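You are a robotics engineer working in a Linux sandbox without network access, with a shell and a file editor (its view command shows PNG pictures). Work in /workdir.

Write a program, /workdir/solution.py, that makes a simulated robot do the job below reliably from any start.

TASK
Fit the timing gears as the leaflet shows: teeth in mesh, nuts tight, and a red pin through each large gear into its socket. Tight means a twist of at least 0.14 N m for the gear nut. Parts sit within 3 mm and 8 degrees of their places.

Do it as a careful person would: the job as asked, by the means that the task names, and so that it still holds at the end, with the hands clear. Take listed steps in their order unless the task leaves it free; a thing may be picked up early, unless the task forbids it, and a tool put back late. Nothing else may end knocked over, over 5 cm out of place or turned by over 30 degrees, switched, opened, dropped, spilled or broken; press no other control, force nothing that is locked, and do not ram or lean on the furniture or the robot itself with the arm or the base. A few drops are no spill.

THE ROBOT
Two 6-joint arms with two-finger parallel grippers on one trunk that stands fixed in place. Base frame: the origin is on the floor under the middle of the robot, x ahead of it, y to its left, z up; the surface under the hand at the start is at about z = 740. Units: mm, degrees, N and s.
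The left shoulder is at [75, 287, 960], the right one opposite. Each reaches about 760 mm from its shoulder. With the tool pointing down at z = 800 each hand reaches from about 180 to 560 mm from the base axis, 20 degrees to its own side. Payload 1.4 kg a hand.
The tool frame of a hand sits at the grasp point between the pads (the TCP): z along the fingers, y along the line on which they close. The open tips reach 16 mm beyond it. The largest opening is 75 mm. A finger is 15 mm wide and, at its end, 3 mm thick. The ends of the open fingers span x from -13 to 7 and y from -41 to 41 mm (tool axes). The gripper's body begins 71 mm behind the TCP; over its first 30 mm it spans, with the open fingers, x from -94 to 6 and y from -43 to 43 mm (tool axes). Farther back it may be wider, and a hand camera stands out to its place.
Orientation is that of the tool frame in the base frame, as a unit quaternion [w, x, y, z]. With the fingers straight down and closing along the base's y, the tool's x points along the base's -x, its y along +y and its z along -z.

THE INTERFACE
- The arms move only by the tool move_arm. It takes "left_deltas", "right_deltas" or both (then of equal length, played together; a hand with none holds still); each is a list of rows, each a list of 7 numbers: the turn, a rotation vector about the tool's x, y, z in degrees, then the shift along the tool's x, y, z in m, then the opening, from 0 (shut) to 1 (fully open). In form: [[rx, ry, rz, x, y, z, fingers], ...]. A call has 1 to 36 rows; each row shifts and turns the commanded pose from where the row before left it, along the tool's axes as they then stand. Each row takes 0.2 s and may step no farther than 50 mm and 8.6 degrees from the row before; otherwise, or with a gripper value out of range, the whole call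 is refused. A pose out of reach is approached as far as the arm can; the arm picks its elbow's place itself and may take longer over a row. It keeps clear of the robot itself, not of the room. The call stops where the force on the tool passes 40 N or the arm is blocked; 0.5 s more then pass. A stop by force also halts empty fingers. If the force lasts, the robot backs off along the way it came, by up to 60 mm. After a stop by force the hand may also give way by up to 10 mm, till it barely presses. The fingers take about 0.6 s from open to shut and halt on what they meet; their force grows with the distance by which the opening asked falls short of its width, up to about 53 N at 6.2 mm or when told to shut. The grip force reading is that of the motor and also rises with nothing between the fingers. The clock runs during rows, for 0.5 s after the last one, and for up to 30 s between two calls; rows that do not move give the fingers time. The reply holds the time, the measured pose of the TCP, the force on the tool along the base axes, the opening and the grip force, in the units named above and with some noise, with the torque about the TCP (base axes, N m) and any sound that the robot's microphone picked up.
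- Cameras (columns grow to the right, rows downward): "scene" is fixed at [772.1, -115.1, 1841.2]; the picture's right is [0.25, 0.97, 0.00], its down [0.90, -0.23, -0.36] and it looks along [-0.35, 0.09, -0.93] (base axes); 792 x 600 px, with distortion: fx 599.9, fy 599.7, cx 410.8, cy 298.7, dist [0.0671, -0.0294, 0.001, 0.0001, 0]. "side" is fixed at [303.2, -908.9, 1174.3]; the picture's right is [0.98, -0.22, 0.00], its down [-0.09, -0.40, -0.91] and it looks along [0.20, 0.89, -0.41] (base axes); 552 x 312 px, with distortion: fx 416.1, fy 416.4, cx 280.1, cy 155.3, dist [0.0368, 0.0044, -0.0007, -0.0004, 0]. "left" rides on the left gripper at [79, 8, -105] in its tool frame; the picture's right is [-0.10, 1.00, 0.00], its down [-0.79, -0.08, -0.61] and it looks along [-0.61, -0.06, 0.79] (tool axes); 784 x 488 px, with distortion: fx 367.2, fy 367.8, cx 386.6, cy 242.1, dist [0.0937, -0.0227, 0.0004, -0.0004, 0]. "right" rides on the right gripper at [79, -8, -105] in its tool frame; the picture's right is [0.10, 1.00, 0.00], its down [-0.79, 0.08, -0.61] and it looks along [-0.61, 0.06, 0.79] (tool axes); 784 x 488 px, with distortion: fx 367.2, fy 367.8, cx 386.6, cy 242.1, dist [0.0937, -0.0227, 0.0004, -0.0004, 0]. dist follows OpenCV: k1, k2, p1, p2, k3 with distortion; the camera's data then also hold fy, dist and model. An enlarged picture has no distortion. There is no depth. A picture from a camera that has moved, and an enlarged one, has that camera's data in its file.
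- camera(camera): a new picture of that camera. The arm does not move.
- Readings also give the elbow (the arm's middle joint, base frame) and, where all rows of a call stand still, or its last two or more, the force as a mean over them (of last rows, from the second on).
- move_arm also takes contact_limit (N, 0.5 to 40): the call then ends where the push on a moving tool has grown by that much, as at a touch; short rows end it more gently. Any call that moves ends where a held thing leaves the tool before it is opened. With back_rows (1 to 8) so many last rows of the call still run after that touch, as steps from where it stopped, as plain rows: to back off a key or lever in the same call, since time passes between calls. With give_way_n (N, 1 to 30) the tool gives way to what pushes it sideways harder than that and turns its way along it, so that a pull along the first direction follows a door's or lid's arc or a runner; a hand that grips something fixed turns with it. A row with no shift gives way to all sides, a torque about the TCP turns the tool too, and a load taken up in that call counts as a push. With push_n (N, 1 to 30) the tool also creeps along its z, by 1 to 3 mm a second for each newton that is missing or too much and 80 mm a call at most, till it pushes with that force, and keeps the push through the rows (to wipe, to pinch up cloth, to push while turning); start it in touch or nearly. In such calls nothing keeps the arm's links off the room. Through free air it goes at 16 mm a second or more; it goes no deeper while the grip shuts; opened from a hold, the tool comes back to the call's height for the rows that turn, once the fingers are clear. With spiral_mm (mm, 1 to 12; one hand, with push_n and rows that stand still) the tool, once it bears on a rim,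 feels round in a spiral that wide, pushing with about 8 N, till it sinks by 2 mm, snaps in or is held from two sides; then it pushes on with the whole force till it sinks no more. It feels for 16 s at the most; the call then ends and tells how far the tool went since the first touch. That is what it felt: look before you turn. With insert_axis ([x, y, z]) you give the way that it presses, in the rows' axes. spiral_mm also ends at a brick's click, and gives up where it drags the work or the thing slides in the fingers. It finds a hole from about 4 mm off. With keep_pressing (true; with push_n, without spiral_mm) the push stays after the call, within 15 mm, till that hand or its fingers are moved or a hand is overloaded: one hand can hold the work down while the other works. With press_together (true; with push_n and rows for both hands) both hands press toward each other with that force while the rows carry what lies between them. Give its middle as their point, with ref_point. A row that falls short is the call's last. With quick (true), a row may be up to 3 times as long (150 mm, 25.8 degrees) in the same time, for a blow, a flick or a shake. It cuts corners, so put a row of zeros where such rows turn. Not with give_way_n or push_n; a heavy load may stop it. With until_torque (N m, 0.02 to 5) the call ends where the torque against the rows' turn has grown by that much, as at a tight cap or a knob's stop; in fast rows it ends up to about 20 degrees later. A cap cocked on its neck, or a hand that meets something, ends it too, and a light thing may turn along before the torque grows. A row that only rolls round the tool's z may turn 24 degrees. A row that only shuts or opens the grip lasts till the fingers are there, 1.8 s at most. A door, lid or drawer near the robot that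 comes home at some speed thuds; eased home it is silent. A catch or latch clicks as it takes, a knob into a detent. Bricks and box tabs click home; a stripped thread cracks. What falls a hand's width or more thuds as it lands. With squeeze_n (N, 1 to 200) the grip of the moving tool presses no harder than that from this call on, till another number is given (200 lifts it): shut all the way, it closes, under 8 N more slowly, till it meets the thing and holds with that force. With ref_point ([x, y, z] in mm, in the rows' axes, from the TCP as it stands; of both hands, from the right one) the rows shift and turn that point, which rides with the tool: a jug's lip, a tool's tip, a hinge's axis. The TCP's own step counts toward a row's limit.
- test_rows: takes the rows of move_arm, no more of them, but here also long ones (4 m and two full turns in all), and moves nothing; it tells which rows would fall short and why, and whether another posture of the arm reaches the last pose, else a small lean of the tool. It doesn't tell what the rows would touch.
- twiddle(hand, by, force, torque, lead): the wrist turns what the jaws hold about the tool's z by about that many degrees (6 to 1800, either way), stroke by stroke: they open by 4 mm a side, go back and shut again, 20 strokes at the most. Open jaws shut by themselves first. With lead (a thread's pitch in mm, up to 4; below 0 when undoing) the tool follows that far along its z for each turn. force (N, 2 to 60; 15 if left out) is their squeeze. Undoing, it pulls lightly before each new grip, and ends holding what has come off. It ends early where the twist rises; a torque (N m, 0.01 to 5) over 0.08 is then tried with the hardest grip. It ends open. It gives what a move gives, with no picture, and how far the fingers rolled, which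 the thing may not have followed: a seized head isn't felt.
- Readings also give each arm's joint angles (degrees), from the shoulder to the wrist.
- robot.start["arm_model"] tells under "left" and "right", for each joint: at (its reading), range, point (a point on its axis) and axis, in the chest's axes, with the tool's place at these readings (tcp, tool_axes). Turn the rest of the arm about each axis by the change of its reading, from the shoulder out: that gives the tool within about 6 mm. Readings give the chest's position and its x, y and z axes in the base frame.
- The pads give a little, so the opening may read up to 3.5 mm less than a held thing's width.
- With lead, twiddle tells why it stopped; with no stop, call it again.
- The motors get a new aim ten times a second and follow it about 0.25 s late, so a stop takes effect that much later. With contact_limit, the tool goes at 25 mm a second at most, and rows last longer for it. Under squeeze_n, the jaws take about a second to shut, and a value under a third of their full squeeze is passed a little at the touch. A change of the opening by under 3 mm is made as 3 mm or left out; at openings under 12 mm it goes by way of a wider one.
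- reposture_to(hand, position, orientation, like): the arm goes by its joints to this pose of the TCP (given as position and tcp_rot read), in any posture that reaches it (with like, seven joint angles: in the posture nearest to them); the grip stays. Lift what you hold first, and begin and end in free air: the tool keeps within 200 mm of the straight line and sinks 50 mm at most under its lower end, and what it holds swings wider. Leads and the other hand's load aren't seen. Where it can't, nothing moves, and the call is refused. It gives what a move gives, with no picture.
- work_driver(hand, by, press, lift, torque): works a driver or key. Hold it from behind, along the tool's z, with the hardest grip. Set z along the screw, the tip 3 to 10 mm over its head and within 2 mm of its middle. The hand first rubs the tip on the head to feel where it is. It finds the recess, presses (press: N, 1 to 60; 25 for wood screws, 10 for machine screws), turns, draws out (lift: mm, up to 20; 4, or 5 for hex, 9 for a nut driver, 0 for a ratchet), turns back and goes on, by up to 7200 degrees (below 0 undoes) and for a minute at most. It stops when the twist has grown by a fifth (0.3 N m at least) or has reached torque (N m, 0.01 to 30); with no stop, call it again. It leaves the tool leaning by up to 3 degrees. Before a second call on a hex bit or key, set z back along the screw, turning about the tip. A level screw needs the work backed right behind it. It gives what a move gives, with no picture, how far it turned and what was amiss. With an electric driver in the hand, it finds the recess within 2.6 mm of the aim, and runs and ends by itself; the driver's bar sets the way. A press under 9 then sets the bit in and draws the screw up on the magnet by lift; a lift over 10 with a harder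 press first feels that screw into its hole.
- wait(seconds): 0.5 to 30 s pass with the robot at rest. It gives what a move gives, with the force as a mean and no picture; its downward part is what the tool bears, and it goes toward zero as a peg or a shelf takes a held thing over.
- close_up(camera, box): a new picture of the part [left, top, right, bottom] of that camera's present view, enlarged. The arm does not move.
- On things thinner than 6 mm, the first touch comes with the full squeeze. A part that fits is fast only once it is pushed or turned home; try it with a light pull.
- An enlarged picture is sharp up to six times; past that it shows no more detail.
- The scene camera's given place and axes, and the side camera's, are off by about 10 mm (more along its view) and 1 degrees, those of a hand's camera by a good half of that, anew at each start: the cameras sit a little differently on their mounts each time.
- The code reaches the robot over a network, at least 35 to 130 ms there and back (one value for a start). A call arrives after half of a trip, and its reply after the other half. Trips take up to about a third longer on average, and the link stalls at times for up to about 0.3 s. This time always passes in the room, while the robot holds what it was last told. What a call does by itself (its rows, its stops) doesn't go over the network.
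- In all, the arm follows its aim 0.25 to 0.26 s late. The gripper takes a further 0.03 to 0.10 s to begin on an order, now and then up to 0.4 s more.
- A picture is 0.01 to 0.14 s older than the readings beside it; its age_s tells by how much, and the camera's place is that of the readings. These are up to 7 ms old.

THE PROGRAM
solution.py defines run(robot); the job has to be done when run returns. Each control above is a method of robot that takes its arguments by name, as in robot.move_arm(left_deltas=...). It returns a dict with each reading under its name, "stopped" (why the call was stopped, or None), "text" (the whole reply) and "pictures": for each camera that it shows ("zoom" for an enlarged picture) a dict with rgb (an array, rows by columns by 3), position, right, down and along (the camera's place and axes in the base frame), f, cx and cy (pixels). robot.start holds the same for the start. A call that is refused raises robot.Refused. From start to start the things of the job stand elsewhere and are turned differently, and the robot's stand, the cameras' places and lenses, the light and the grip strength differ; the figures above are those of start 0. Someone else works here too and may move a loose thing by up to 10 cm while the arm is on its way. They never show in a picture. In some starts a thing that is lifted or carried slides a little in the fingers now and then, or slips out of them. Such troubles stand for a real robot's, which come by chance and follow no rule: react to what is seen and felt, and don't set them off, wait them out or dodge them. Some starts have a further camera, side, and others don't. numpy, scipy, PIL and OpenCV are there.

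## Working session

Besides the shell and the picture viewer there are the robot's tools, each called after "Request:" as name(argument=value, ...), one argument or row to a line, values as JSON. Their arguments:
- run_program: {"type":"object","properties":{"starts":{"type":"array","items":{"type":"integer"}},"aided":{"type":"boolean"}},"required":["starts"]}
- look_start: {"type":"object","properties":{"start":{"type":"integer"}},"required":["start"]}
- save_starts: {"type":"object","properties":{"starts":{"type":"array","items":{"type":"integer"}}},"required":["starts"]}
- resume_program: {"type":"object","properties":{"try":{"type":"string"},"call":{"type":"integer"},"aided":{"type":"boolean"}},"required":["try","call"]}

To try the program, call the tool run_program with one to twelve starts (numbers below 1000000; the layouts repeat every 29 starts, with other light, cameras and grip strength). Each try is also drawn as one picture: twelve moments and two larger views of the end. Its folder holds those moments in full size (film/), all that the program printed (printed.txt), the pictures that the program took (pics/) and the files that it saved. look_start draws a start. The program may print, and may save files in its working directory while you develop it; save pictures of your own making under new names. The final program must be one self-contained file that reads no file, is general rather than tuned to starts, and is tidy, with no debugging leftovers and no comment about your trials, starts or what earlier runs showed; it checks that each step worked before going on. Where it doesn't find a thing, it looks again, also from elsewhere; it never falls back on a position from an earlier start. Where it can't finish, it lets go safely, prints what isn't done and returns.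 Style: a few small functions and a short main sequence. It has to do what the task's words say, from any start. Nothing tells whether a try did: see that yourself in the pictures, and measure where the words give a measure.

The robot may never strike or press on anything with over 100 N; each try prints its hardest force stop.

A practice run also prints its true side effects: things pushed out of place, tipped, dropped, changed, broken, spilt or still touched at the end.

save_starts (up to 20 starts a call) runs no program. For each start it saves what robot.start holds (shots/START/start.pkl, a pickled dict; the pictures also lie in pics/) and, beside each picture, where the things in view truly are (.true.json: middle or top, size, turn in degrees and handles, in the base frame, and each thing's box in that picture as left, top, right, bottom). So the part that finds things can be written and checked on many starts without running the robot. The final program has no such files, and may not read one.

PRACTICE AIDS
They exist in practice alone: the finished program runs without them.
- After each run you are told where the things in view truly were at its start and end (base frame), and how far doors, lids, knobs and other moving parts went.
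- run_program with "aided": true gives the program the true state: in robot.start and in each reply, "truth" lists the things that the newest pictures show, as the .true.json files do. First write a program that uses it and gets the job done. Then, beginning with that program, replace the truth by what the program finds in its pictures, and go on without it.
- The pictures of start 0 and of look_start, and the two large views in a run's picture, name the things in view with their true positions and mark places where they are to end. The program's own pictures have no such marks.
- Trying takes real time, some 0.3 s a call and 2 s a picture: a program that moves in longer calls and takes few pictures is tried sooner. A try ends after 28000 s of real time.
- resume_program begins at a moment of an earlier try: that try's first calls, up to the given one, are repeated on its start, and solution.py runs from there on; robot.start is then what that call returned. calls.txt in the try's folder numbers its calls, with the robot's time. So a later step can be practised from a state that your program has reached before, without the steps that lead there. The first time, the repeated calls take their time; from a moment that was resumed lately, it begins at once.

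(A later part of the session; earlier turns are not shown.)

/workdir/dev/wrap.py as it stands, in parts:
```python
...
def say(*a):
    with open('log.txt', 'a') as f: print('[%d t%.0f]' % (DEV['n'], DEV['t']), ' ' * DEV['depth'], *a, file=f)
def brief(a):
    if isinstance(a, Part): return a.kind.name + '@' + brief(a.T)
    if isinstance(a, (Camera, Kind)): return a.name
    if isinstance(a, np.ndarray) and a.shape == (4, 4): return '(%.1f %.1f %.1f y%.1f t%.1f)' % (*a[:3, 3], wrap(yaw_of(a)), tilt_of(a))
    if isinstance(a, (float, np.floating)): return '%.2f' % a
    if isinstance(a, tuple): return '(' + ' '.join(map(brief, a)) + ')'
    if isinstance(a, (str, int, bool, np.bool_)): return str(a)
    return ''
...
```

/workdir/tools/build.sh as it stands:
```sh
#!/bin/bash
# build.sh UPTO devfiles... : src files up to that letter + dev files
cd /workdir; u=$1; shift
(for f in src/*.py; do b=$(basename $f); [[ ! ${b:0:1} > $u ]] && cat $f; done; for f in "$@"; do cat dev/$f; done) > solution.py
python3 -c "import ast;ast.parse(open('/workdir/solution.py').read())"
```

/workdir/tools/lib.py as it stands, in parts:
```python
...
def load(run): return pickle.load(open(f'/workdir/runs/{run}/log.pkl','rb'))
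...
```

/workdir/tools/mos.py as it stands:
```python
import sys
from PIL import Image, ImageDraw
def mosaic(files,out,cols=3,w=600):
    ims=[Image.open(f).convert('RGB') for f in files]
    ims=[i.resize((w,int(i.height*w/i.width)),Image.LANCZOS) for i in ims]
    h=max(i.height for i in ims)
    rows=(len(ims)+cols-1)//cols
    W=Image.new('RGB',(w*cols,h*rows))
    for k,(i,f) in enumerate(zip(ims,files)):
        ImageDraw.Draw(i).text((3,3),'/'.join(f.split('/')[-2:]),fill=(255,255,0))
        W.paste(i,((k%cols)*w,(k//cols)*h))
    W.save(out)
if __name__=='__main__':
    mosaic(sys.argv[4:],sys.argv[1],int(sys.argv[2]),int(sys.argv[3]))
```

Request:
run_program(
  starts=[1014,1054],
)

```text
start 1014: the program ran to its end; ended at 469 s after 580 calls; force stops 0; side effects: none; picture: runs/041_start1014/film.png
truly, at the start (base frame, mm): idler bush middle [746.0, 396.0, 752.0], turned -102.0 degrees; idler gear middle [544.0, 455.0, 752.0], turned -55.0 degrees; gear washer middle [515.0, -166.0, 754.0], turned -90.0 degrees; crank gear middle [359.0, 178.0, 752.0], turned -164.0 degrees; gear washer middle [515.0, -222.0, 754.0], turned -90.0 degrees; cam gear middle [616.0, 281.0, 752.0], turned 157.0 degrees; gear washer middle [515.0, -278.0, 754.0], turned -90.0 degrees; pump gear middle [602.0, -177.0, 752.0], turned 14.0 degrees; gear washer middle [515.0, -334.0, 754.0], turned -90.0 degrees; timing pin middle [615.0, -442.0, 766.0], turned 98.0 degrees; timing pin middle [345.0, -211.0, 766.0], turned 78.0 degrees; gear nut middle [401.0, -417.0, 746.0], turned 168.0 degrees; gear nut middle [414.0, -313.0, 746.0], turned -14.0 degrees; gear nut middle [711.0, -151.0, 746.0], turned -18.0 degrees; gear nut middle [369.0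, -143.0, 746.0], turned -1.0 degrees
truly, at the end (base frame, mm): idler bush middle [530.0, 50.0, 770.0], turned -132.0 degrees; idler gear middle [544.0, 455.0, 752.0], turned -55.0 degrees; gear washer middle [515.0, -166.0, 754.0], turned -90.0 degrees; crank gear middle [359.0, 178.0, 752.0], turned -164.0 degrees; gear washer middle [515.0, -222.0, 754.0], turned -90.0 degrees; cam gear middle [616.0, 281.0, 752.0], turned 157.0 degrees; gear washer middle [515.0, -278.0, 754.0], turned -90.0 degrees; pump gear middle [602.0, -177.0, 752.0], turned 14.0 degrees; gear washer middle [515.0, -334.0, 754.0], turned -90.0 degrees; timing pin middle [615.0, -442.0, 766.0], turned 98.0 degrees; timing pin middle [345.0, -211.0, 766.0], turned 78.0 degrees; gear nut middle [401.0, -417.0, 746.0], turned 168.0 degrees; gear nut middle [414.0, -313.0, 746.0], turned -14.0 degrees; gear nut middle [711.0, -151.0, 746.0], turned -18.0 degrees; gear nut middle [369.0, -143.0, 746.0], turned -1.0 degrees
end 2 calls 580 real 678

start 1054: the program ran to its end; ended at 440 s after 549 calls; force stops 0; side effects: none; picture: runs/041_start1054/film.png
truly, at the start (base frame, mm): idler bush middle [362.0, 237.0, 752.0], turned -97.0 degrees; idler gear middle [648.0, 311.0, 752.0], turned -92.0 degrees; gear washer middle [515.0, -116.0, 754.0], turned -90.0 degrees; crank gear middle [497.0, 568.0, 752.0], turned -26.0 degrees; gear washer middle [515.0, -172.0, 754.0], turned -90.0 degrees; cam gear middle [421.0, 442.0, 752.0], turned 39.0 degrees; gear washer middle [515.0, -228.0, 754.0], turned -90.0 degrees; pump gear middle [760.0, -204.0, 752.0], turned -79.0 degrees; gear washer middle [515.0, -284.0, 754.0], turned -90.0 degrees; timing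 pin middle [515.0, -367.0, 766.0], turned 116.0 degrees; timing pin middle [571.0, -112.0, 766.0], turned -48.0 degrees; gear nut middle [685.0, -46.0, 746.0], turned 108.0 degrees; gear nut middle [613.0, -139.0, 746.0], turned 38.0 degrees; gear nut middle [357.0, -38.0, 746.0], turned -176.0 degrees; gear nut middle [647.0, -94.0, 746.0], turned 137.0 degrees; timing case middle [525.0, 102.0, 771.0], turned -90.0 degrees
truly, at the end (base frame, mm): idler bush middle [530.0, 100.0, 770.0], turned -108.0 degrees; idler gear middle [648.0, 311.0, 752.0], turned -92.0 degrees; gear washer middle [515.0, -116.0, 754.0], turned -90.0 degrees; crank gear middle [497.0, 568.0, 752.0], turned -26.0 degrees; gear washer middle [515.0, -172.0, 754.0], turned -90.0 degrees; cam gear middle [421.0, 442.0, 752.0], turned 39.0 degrees; gear washer middle [515.0, -228.0, 754.0], turned -90.0 degrees; pump gear middle [760.0, -204.0, 752.0], turned -79.0 degrees; gear washer middle [515.0, -284.0, 754.0], turned -90.0 degrees; timing pin middle [515.0, -367.0, 766.0], turned 116.0 degrees; timing pin middle [571.0, -112.0, 766.0], turned -48.0 degrees; gear nut middle [685.0, -46.0, 746.0], turned 108.0 degrees; gear nut middle [613.0, -139.0, 746.0], turned 38.0 degrees; gear nut middle [357.0, -38.0, 746.0], turned -176.0 degrees; gear nut middle [647.0, -94.0, 746.0], turned 137.0 degrees
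end 2 calls 549 real 630
```

```bash
cd /workdir; grep -vE "poor fit|swing|held" runs/041_start1014/log.txt | cut -c1-170 | head -120
```

```text
[0 t0]  ===== 0 get_ready real 0 cpu 0
[0 t0]  > free_hands 
[2 t10]  > survey 
[11 t10]   case scene 0.79 innov [-1.9   2.91  6.46]
[11 t10]   case scene 0.79 innov [ 0.   -0.01  0.05]
[11 t10]   find_case scene (509.9 60.7 -0.0 y-0.5 t0.0)
[11 t10]  survey missing [('large gear', 2), ('idler gear', 1), ('crank gear', 1), ('pin', 2), ('bush', 1), ('washer', 4), ('nut', 4)] clutter 444 places 123 shades []
[11 t10]  > calibrate  left
[19 t26]   case left 0.56 innov [-28.7   -1.21   9.54]
[19 t26]   case left 0.50 innov [-29.29  -2.48  10.71]
[23 t34]   case left 0.80 innov [2.55 2.74 0.97]
[27 t39]   case left 0.83 innov [ 1.45  1.7  -1.66]
[31 t45]   case left 0.82 innov [ 0.83  0.9  -0.34]
[31 t45]  calibrate left base [-48.61  20.51  -0.89] zero [-0.68  0.91 -2.16 -4.18 -2.71  3.17] mount [-4.36  3.87 -0.51 -0.28  0.28  0.45]
[31 t45]  > calibrate  right
[42 t68]   case right 0.82 innov [-21.94   5.4    1.3 ]
[46 t75]   case right 0.84 innov [ 0.53 -1.94 -1.02]
[49 t79]   case right 0.77 innov [-0.07 -0.8  -1.67]
[52 t84]   case right 0.78 innov [ 0.47 -0.94  0.11]
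[52 t84]  calibrate right base [-18.39  10.31  -0.4 ] zero [-0.79  0.2   0.22  0.64 -0.11  5.12] mount [ 5.06 -3.27 11.03  0.42  0.29 -0.26]
[52 t84]  > look_around 
[56 t89]   inspect right large gear@(582.4 -167.8 -0.1 y13.9 t0.0) 0.87
[57 t89]   TROUBLE in inspect the large gear is not where it should be
[58 t89]   TROUBLE in inspect the large gear is not where it should be
[59 t89]   TROUBLE in inspect the large gear is not where it should be
[60 t89]   TROUBLE in inspect the large gear is not where it should be
[61 t89]   TROUBLE in inspect the idler gear is not where it should be
[62 t89]   TROUBLE in inspect the idler gear is not where it should be
[63 t89]   TROUBLE in inspect the idler gear is not where it should be
[64 t89]   TROUBLE in inspect the idler gear is not where it should be
[65 t89]   TROUBLE in inspect the idler gear is not where it should be
[66 t89]   TROUBLE in inspect the idler gear is not where it should be
[67 t89]   TROUBLE in inspect the idler gear is not where it should be
[68 t89]   TROUBLE in inspect the crank gear is not where it should be
[69 t89]   TROUBLE in inspect the crank gear is not where it should be
[70 t89]   TROUBLE in inspect the crank gear is not where it should be
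[71 t89]   TROUBLE in inspect the crank gear is not where it should be
[72 t89]   TROUBLE in inspect the crank gear is not where it should be
[73 t89]   TROUBLE in inspect the crank gear is not where it should be
[74 t89]   TROUBLE in inspect the crank gear is not where it should be
[75 t89]   TROUBLE in inspect the bush is not where it should be
[76 t89]   TROUBLE in inspect the bush is not where it should be
[77 t89]   TROUBLE in inspect the bush is not where it should be
[78 t89]   TROUBLE in inspect the bush is not where it should be
[79 t89]   TROUBLE in inspect the bush is not where it should be
[80 t89]   inspect right washer@(495.8 -212.1 11.2 y90.3 t0.6) 0.78
[81 t89]   inspect right washer@(495.9 -156.1 11.0 y92.1 t0.4) 0.76
[82 t89]   TROUBLE in inspect the nut is not where it should be
[83 t89]   TROUBLE in inspect the nut is not where it should be
[84 t89]   TROUBLE in inspect the nut is not where it should be
[85 t89]   TROUBLE in inspect the nut is not where it should be
[86 t89]   TROUBLE in inspect the bush is not where it should be
[87 t89]   TROUBLE in inspect the nut is not where it should be
[87 t89]   hand search missing [('large gear', 1), ('idler gear', 1), ('crank gear', 1), ('pin', 2), ('bush', 1), ('washer', 2), ('nut', 4)]
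[91 t112]   TROUBLE in inspect the large gear is not where it should be
[92 t112]   TROUBLE in inspect the large gear is not where it should be
[93 t112]   TROUBLE in inspect the large gear is not where it should be
[94 t112]   TROUBLE in inspect the large gear is not where it should be
[95 t112]   TROUBLE in inspect the large gear is not where it should be
[96 t112]   TROUBLE in inspect the large gear is not where it should be
[97 t112]   TROUBLE in inspect the large gear is not where it should be
[98 t112]   TROUBLE in inspect the idler gear is not where it should be
[99 t112]   TROUBLE in inspect the idler gear is not where it should be
[100 t112]   TROUBLE in inspect the idler gear is not where it should be
[101 t112]   TROUBLE in inspect the idler gear is not where it should be
[102 t112]   TROUBLE in inspect the idler gear is not where it should be
[103 t112]   TROUBLE in inspect the idler gear is not where it should be
[104 t112]   TROUBLE in inspect the idler gear is not where it should be
[105 t112]   TROUBLE in inspect the crank gear is not where it should be
[106 t112]   TROUBLE in inspect the crank gear is not where it should be
[107 t112]   TROUBLE in inspect the crank gear is not where it should be
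[108 t112]   TROUBLE in inspect the crank gear is not where it should be
[109 t112]   TROUBLE in inspect the crank gear is not where it should be
[110 t112]   TROUBLE in inspect the crank gear is not where it should be
[111 t112]   TROUBLE in inspect the crank gear is not where it should be
[112 t112]   inspect right pin@(323.8 -198.4 0.0 y-1.1 t0.0) 0.88
[113 t112]   TROUBLE in inspect the bush is not where it should be
[114 t112]   TROUBLE in inspect the bush is not where it should be
[115 t112]   TROUBLE in inspect the bush is not where it should be
[116 t112]   TROUBLE in inspect the bush is not where it should be
[117 t112]   TROUBLE in inspect the bush is not where it should be
[118 t112]   TROUBLE in inspect the bush is not where it should be
[119 t112]   TROUBLE in inspect the bush is not where it should be
[120 t112]   TROUBLE in inspect the washer is not where it should be
[121 t112]   TROUBLE in inspect the washer is not where it should be
[122 t112]   TROUBLE in inspect the washer is not where it should be
[123 t112]   inspect right washer@(482.1 -155.0 22.7 y89.7 t2.3) 0.77
[124 t112]   TROUBLE in inspect the washer is not where it should be
[125 t112]   TROUBLE in inspect the washer is not where it should be
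[126 t112]   TROUBLE in inspect the washer is not where it should be
[127 t112]   TROUBLE in inspect the washer is not where it should be
[128 t112]   inspect right nut@(346.3 -129.6 0.0 y29.1 t0.0) 0.74
[129 t112]   TROUBLE in inspect the nut is not where it should be
[130 t112]   TROUBLE in inspect the nut is not where it should be
[130 t112]   hand search missing [('large gear', 1), ('idler gear', 1), ('crank gear', 1), ('pin', 1), ('bush', 1), ('washer', 2), ('nut', 3)]
[135 t132]   TROUBLE in inspect the large gear is not where it should be
[136 t132]   TROUBLE in inspect the large gear is not where it should be
[137 t132]   TROUBLE in inspect the large gear is not where it should be
[138 t132]   TROUBLE in inspect the large gear is not where it should be
[139 t132]   TROUBLE in inspect the large gear is not where it should be
[140 t132]   TROUBLE in inspect the large gear is not where it should be
[141 t132]   TROUBLE in inspect the idler gear is not where it should be
[142 t132]   TROUBLE in inspect the idler gear is not where it should be
[143 t132]   TROUBLE in inspect the idler gear is not where it should be
[144 t132]   TROUBLE in inspect the idler gear is not where it should be
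[145 t132]   TROUBLE in inspect the idler gear is not where it should be
[146 t132]   TROUBLE in inspect the idler gear is not where it should be
[147 t132]   TROUBLE in inspect the idler gear is not where it should be
[148 t132]   TROUBLE in inspect the crank gear is not where it should be
[149 t132]   TROUBLE in inspect the crank gear is not where it should be
[150 t132]   TROUBLE in inspect the crank gear is not where it should be
[151 t132]   TROUBLE in inspect the crank gear is not where it should be
[152 t132]   TROUBLE in inspect the crank gear is not where it should be
[153 t132]   TROUBLE in inspect the crank gear is not where it should be
[154 t132]   TROUBLE in inspect the crank gear is not where it should be
[155 t132]   TROUBLE in inspect the bush is not where it should be
[156 t132]   TROUBLE in inspect the bush is not where it should be
[157 t132]   TROUBLE in inspect the bush is not where it should be
[158 t132]   TROUBLE in inspect the bush is not where it should be
[159 t132]   TROUBLE in inspect the bush is not where it should be
```

```bash
cd /workdir; for s in 1014 1054; do echo == $s; grep -E "inspect (left|right)|=====|FAILED" runs/041_start$s/log.txt | cut -c1-110 | head -24;  grep "hand search" runs/041_start$s/log.txt | tail -1; done
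```

```text
== 1014
[0 t0]  ===== 0 get_ready real 0 cpu 0
[56 t89]   inspect right large gear@(582.4 -167.8 -0.1 y13.9 t0.0) 0.87
[80 t89]   inspect right washer@(495.8 -212.1 11.2 y90.3 t0.6) 0.78
[81 t89]   inspect right washer@(495.9 -156.1 11.0 y92.1 t0.4) 0.76
[112 t112]   inspect right pin@(323.8 -198.4 0.0 y-1.1 t0.0) 0.88
[123 t112]   inspect right washer@(482.1 -155.0 22.7 y89.7 t2.3) 0.77
[128 t112]   inspect right nut@(346.3 -129.6 0.0 y29.1 t0.0) 0.74
[170 t132]   inspect right nut@(688.1 -140.9 -0.0 y12.5 t0.0) 0.85
[172 t132]   inspect right nut@(687.8 -141.1 -0.0 y12.3 t0.0) 0.84
[204 t152]   inspect right washer@(492.2 -328.1 8.5 y88.1 t0.7) 0.78
[205 t152]   inspect right washer@(492.2 -272.3 8.0 y90.2 t0.7) 0.78
[206 t152]   inspect right nut@(390.8 -307.4 -0.0 y14.9 t0.0) 0.74
[249 t184]   inspect right nut@(376.6 -407.8 -0.0 y17.8 t0.0) 0.75
[259 t203]   inspect right large gear@(579.5 -170.7 -0.0 y13.6 t0.0) 0.80
[267 t203]   inspect right crank gear@(575.0 -172.9 -0.0 y27.0 t0.0) 0.56
[268 t203]   inspect right crank gear@(573.2 -176.2 -0.0 y8.5 t0.0) 0.56
[274 t203]   inspect right pin@(583.7 -439.7 0.0 y-2.8 t0.0) 0.82
[285 t203]   inspect right bush@(591.1 -464.5 11.9 y56.3 t90.0) 0.51
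[433 t319]   inspect left crank gear@(337.1 186.0 0.0 y15.5 t0.0) 0.94
[464 t346]   inspect left large gear@(594.7 294.3 -0.1 y155.9 t0.1) 0.86
[501 t365]   inspect left bush@(726.7 409.9 -0.0 y-0.0 t0.0) 0.93
[505 t373]   inspect left idler gear@(517.9 472.1 -0.1 y7.1 t0.1) 0.92
[505 t373]  ===== 1 fit_bush real 594 cpu 172
[509 t382]   inspect left bush@(728.8 411.1 -0.1 y0.0 t0.1) 0.87
[505 t373]   hand search missing []
== 1054
[0 t0]  ===== 0 get_ready real 0 cpu 0
[76 t88]   inspect right pin@(561.9 -103.1 -0.0 y-0.1 t0.0) 0.88
[84 t88]   inspect right washer@(505.5 -161.7 11.5 y89.4 t0.2) 0.89
[85 t88]   inspect right washer@(504.8 -217.6 11.6 y89.3 t0.2) 0.85
[86 t88]   inspect right washer@(506.0 -105.9 11.7 y92.2 t0.1) 0.88
[89 t88]   inspect right nut@(636.9 -85.4 0.0 y46.2 t0.0) 0.76
[90 t88]   inspect right nut@(602.6 -130.2 0.0 y8.1 t0.0) 0.74
[92 t88]   inspect right nut@(349.1 -26.7 0.0 y33.1 t0.0) 0.76
[94 t88]   inspect right nut@(636.8 -85.6 0.0 y46.2 t0.0) 0.81
[97 t88]   inspect right nut@(602.6 -130.4 0.0 y7.5 t0.0) 0.74
[104 t88]   inspect right nut@(588.2 -101.0 9.8 y109.2 t90.2) 0.93
[105 t88]   inspect right nut@(636.4 -85.5 0.0 y46.2 t0.2) 0.80
[141 t125]   inspect right washer@(500.7 -159.5 0.0 y-0.0 t0.0) 0.80
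[146 t125]   inspect right nut@(337.4 -25.7 -0.0 y32.9 t0.0) 0.74
[149 t125]   inspect right nut@(337.2 -25.9 -0.0 y33.0 t0.9) 0.79
[155 t155]   inspect right large gear@(749.6 -194.7 0.0 y-79.2 t0.0) 0.87
[176 t155]   inspect right crank gear@(751.6 -193.1 0.0 y17.5 t0.0) 0.56
[177 t155]   inspect right pin@(562.8 -101.7 0.0 y0.1 t0.0) 0.91
[192 t155]   inspect right nut@(676.9 -35.8 0.0 y18.1 t0.0) 0.81
[193 t155]   inspect right bush@(605.3 -233.3 11.9 y89.6 t90.0) 0.53
[219 t182]   inspect right pin@(500.5 -357.3 -0.0 y3.8 t0.0) 0.86
[227 t182]   inspect right washer@(501.0 -274.9 11.5 y87.0 t0.3) 0.84
[324 t245]   inspect right bush@(522.4 -361.0 11.9 y110.3 t90.0) 0.62
[441 t327]   inspect left bush@(357.5 250.0 -0.1 y-0.0 t0.0) 0.78
[506 t384]   hand search missing []
```

```bash
cd /workdir; python3 - <<'EOF'
import pickle,numpy as np
np.set_printoptions(precision=1,suppress=True)
for s in 1014,1054:
    S=pickle.load(open(f'runs/041_start{s}/state_01.pkl','rb'))
    print(s)
    for n,d in S['parts']: print('  ',n,d['T'][:3,3],'tilt %.0f'%np.degrees(np.arccos(np.clip(d['T'][2,2],-1,1))), 'shade %.2f'%d['shade'])
EOF
cd tools; python3 mos.py ../pics/a.png 2 600 ../runs/041_start1054/ov/0104_1.jpg ../runs/041_start1054/ov/0324_1.jpg ../runs/041_start1054/ov/0141_1.jpg ../runs/041_start1014/ov/0123_1.jpg
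```

```text
1014
   large gear [ 582.4 -167.8   -0.1] tilt 0 shade 0.49
   washer [ 495.8 -212.1   11.2] tilt 1 shade 0.60
   washer [ 495.9 -156.1   11. ] tilt 0 shade 0.62
   pin [ 323.8 -198.4    0. ] tilt 0 shade 0.81
   nut [ 346.3 -129.6    0. ] tilt 0 shade 2.08
   nut [ 688.1 -140.9   -0. ] tilt 0 shade 1.32
   washer [ 492.2 -328.1    8.5] tilt 1 shade 0.55
   washer [ 492.2 -272.3    8. ] tilt 1 shade 0.57
   nut [ 390.8 -307.4   -0. ] tilt 0 shade 1.91
   nut [ 376.6 -407.8   -0. ] tilt 0 shade 1.71
   pin [ 583.7 -439.7    0. ] tilt 0 shade 0.29
   crank gear [337.1 186.    0. ] tilt 0 shade 1.87
   large gear [594.7 294.3  -0.1] tilt 0 shade 1.17
   bush [726.7 409.9  -0. ] tilt 0 shade 0.34
   idler gear [517.9 472.1  -0.1] tilt 0 shade 0.86
1054
   pin [ 561.9 -103.1   -0. ] tilt 0 shade 0.24
   washer [ 505.5 -161.7   11.5] tilt 0 shade 0.56
   washer [ 504.8 -217.6   11.6] tilt 0 shade 0.56
   washer [ 506.  -105.9   11.7] tilt 0 shade 0.59
   nut [636.9 -85.4   0. ] tilt 0 shade 1.44
   nut [ 602.6 -130.2    0. ] tilt 0 shade 1.49
   nut [349.1 -26.7   0. ] tilt 0 shade 2.25
   large gear [ 749.6 -194.7    0. ] tilt 0 shade 0.94
   nut [676.9 -35.8   0. ] tilt 0 shade 1.31
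   pin [ 500.5 -357.3   -0. ] tilt 0 shade 0.43
   washer [ 501.  -274.9   11.5] tilt 0 shade 0.54
   bush [357.5 250.   -0.1] tilt 0 shade 0.39
   large gear [418.2 453.5  -0. ] tilt 0 shade 0.99
   idler gear [643.5 320.7  -0. ] tilt 0 shade 0.80
   crank gear [494.5 582.5   0. ] tilt 0 shade 0.88
```

View /workdir/pics/a.png

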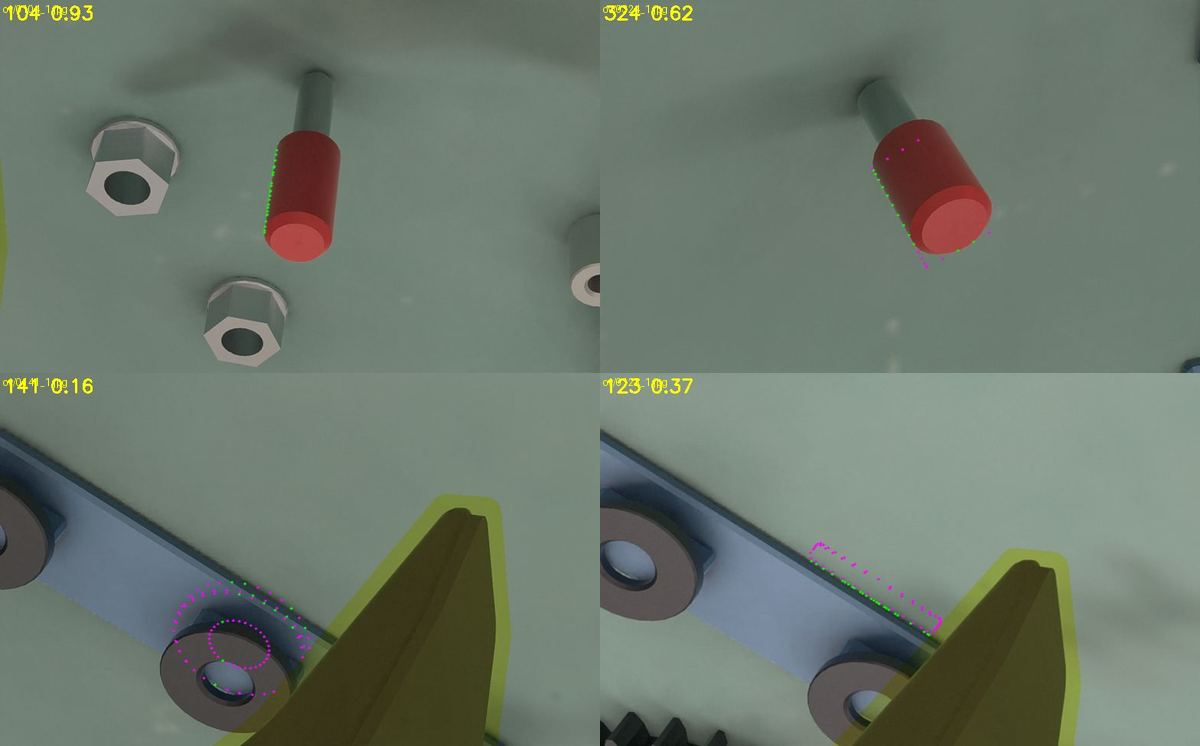

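```bash
cd /workdir; cat > dev/blind.py <<'EOF'

_fc = find_case
def find_case(bench, top):
    if top.camera.name != 'scene': _fc(bench, top); say('find_case', top.camera.name, bench.case is not None and brief(bench.case))
LAST = 2
EOF
tools/build.sh z wrap.py blind.py
```

```text
(no output)
```

Request:
run_program(
  starts=[1036],
)

```text
start 1036: the program ran to its end; ended at 387 s after 524 calls; force stops 0; side effects: none; picture: runs/042_start1036/film.png
truly, at the start (base frame, mm): idler bush middle [577.0, 250.0, 752.0], turned 45.0 degrees; idler gear middle [515.0, 400.0, 752.0], turned 111.0 degrees; gear washer middle [515.0, -216.0, 754.0], turned -90.0 degrees; crank gear middle [624.0, 375.0, 752.0], turned 132.0 degrees; gear washer middle [514.0, -280.0, 754.0], turned -88.0 degrees; cam gear middle [438.0, 218.0, 752.0], turned 114.0 degrees; gear washer middle [515.0, -328.0, 754.0], turned -90.0 degrees; pump gear middle [617.0, -240.0, 752.0], turned -134.0 degrees; gear washer middle [515.0, -374.0, 754.0], turned -91.0 degrees; timing pin middle [452.0, -243.0, 766.0], turned -94.0 degrees; timing pin middle [440.0, -475.0, 766.0], turned 105.0 degrees; gear nut middle [425.0, -191.0, 746.0], turned 102.0 degrees; gear nut middle [350.0, -253.0, 746.0], turned -133.0 degrees; gear nut middle [553.0, -458.0, 746.0], turned -121.0 degrees; gear nut middle [418.0, -367.0, 746.0], turned 164.0 degrees; timing case middle [525.0, 2.0, 771.0], turned -90.0 degrees
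truly, at the end (base frame, mm): idler bush middle [530.0, 0.0, 770.0], turned 30.0 degrees; idler gear middle [515.0, 400.0, 752.0], turned 111.0 degrees; gear washer middle [515.0, -216.0, 754.0], turned -90.0 degrees; crank gear middle [624.0, 375.0, 752.0], turned 132.0 degrees; gear washer middle [514.0, -280.0, 754.0], turned -88.0 degrees; cam gear middle [438.0, 218.0, 752.0], turned 114.0 degrees; gear washer middle [515.0, -328.0, 754.0], turned -90.0 degrees; pump gear middle [617.0, -240.0, 752.0], turned -134.0 degrees; gear washer middle [515.0, -374.0, 754.0], turned -91.0 degrees; timing pin middle [452.0, -243.0, 766.0], turned -94.0 degrees; timing pin middle [440.0, -475.0, 766.0], turned 105.0 degrees; gear nut middle [425.0, -191.0, 746.0], turned 102.0 degrees; gear nut middle [350.0, -253.0, 746.0], turned -133.0 degrees; gear nut middle [553.0, -458.0, 746.0], turned -121.0 degrees; gear nut middle [418.0, -367.0, 746.0], turned 164.0 degrees
T0[10] the timing case is not to be found
T1[452] the bush is not where it should be
end 2 calls 524 real 521
```

```bash
cd /workdir; cp -r src src_043; tools/build.sh z wrap.py; tail -2 solution.py; df -h /workdir | tail -1
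```

```text
    except Exception: say(traceback.format_exc()); print(traceback.format_exc()[-500:])
    finally: pickle.dump((robot.start, LOG), open('log.pkl', 'wb'))
/dev/vda        252G   18G   64G  22% /
```

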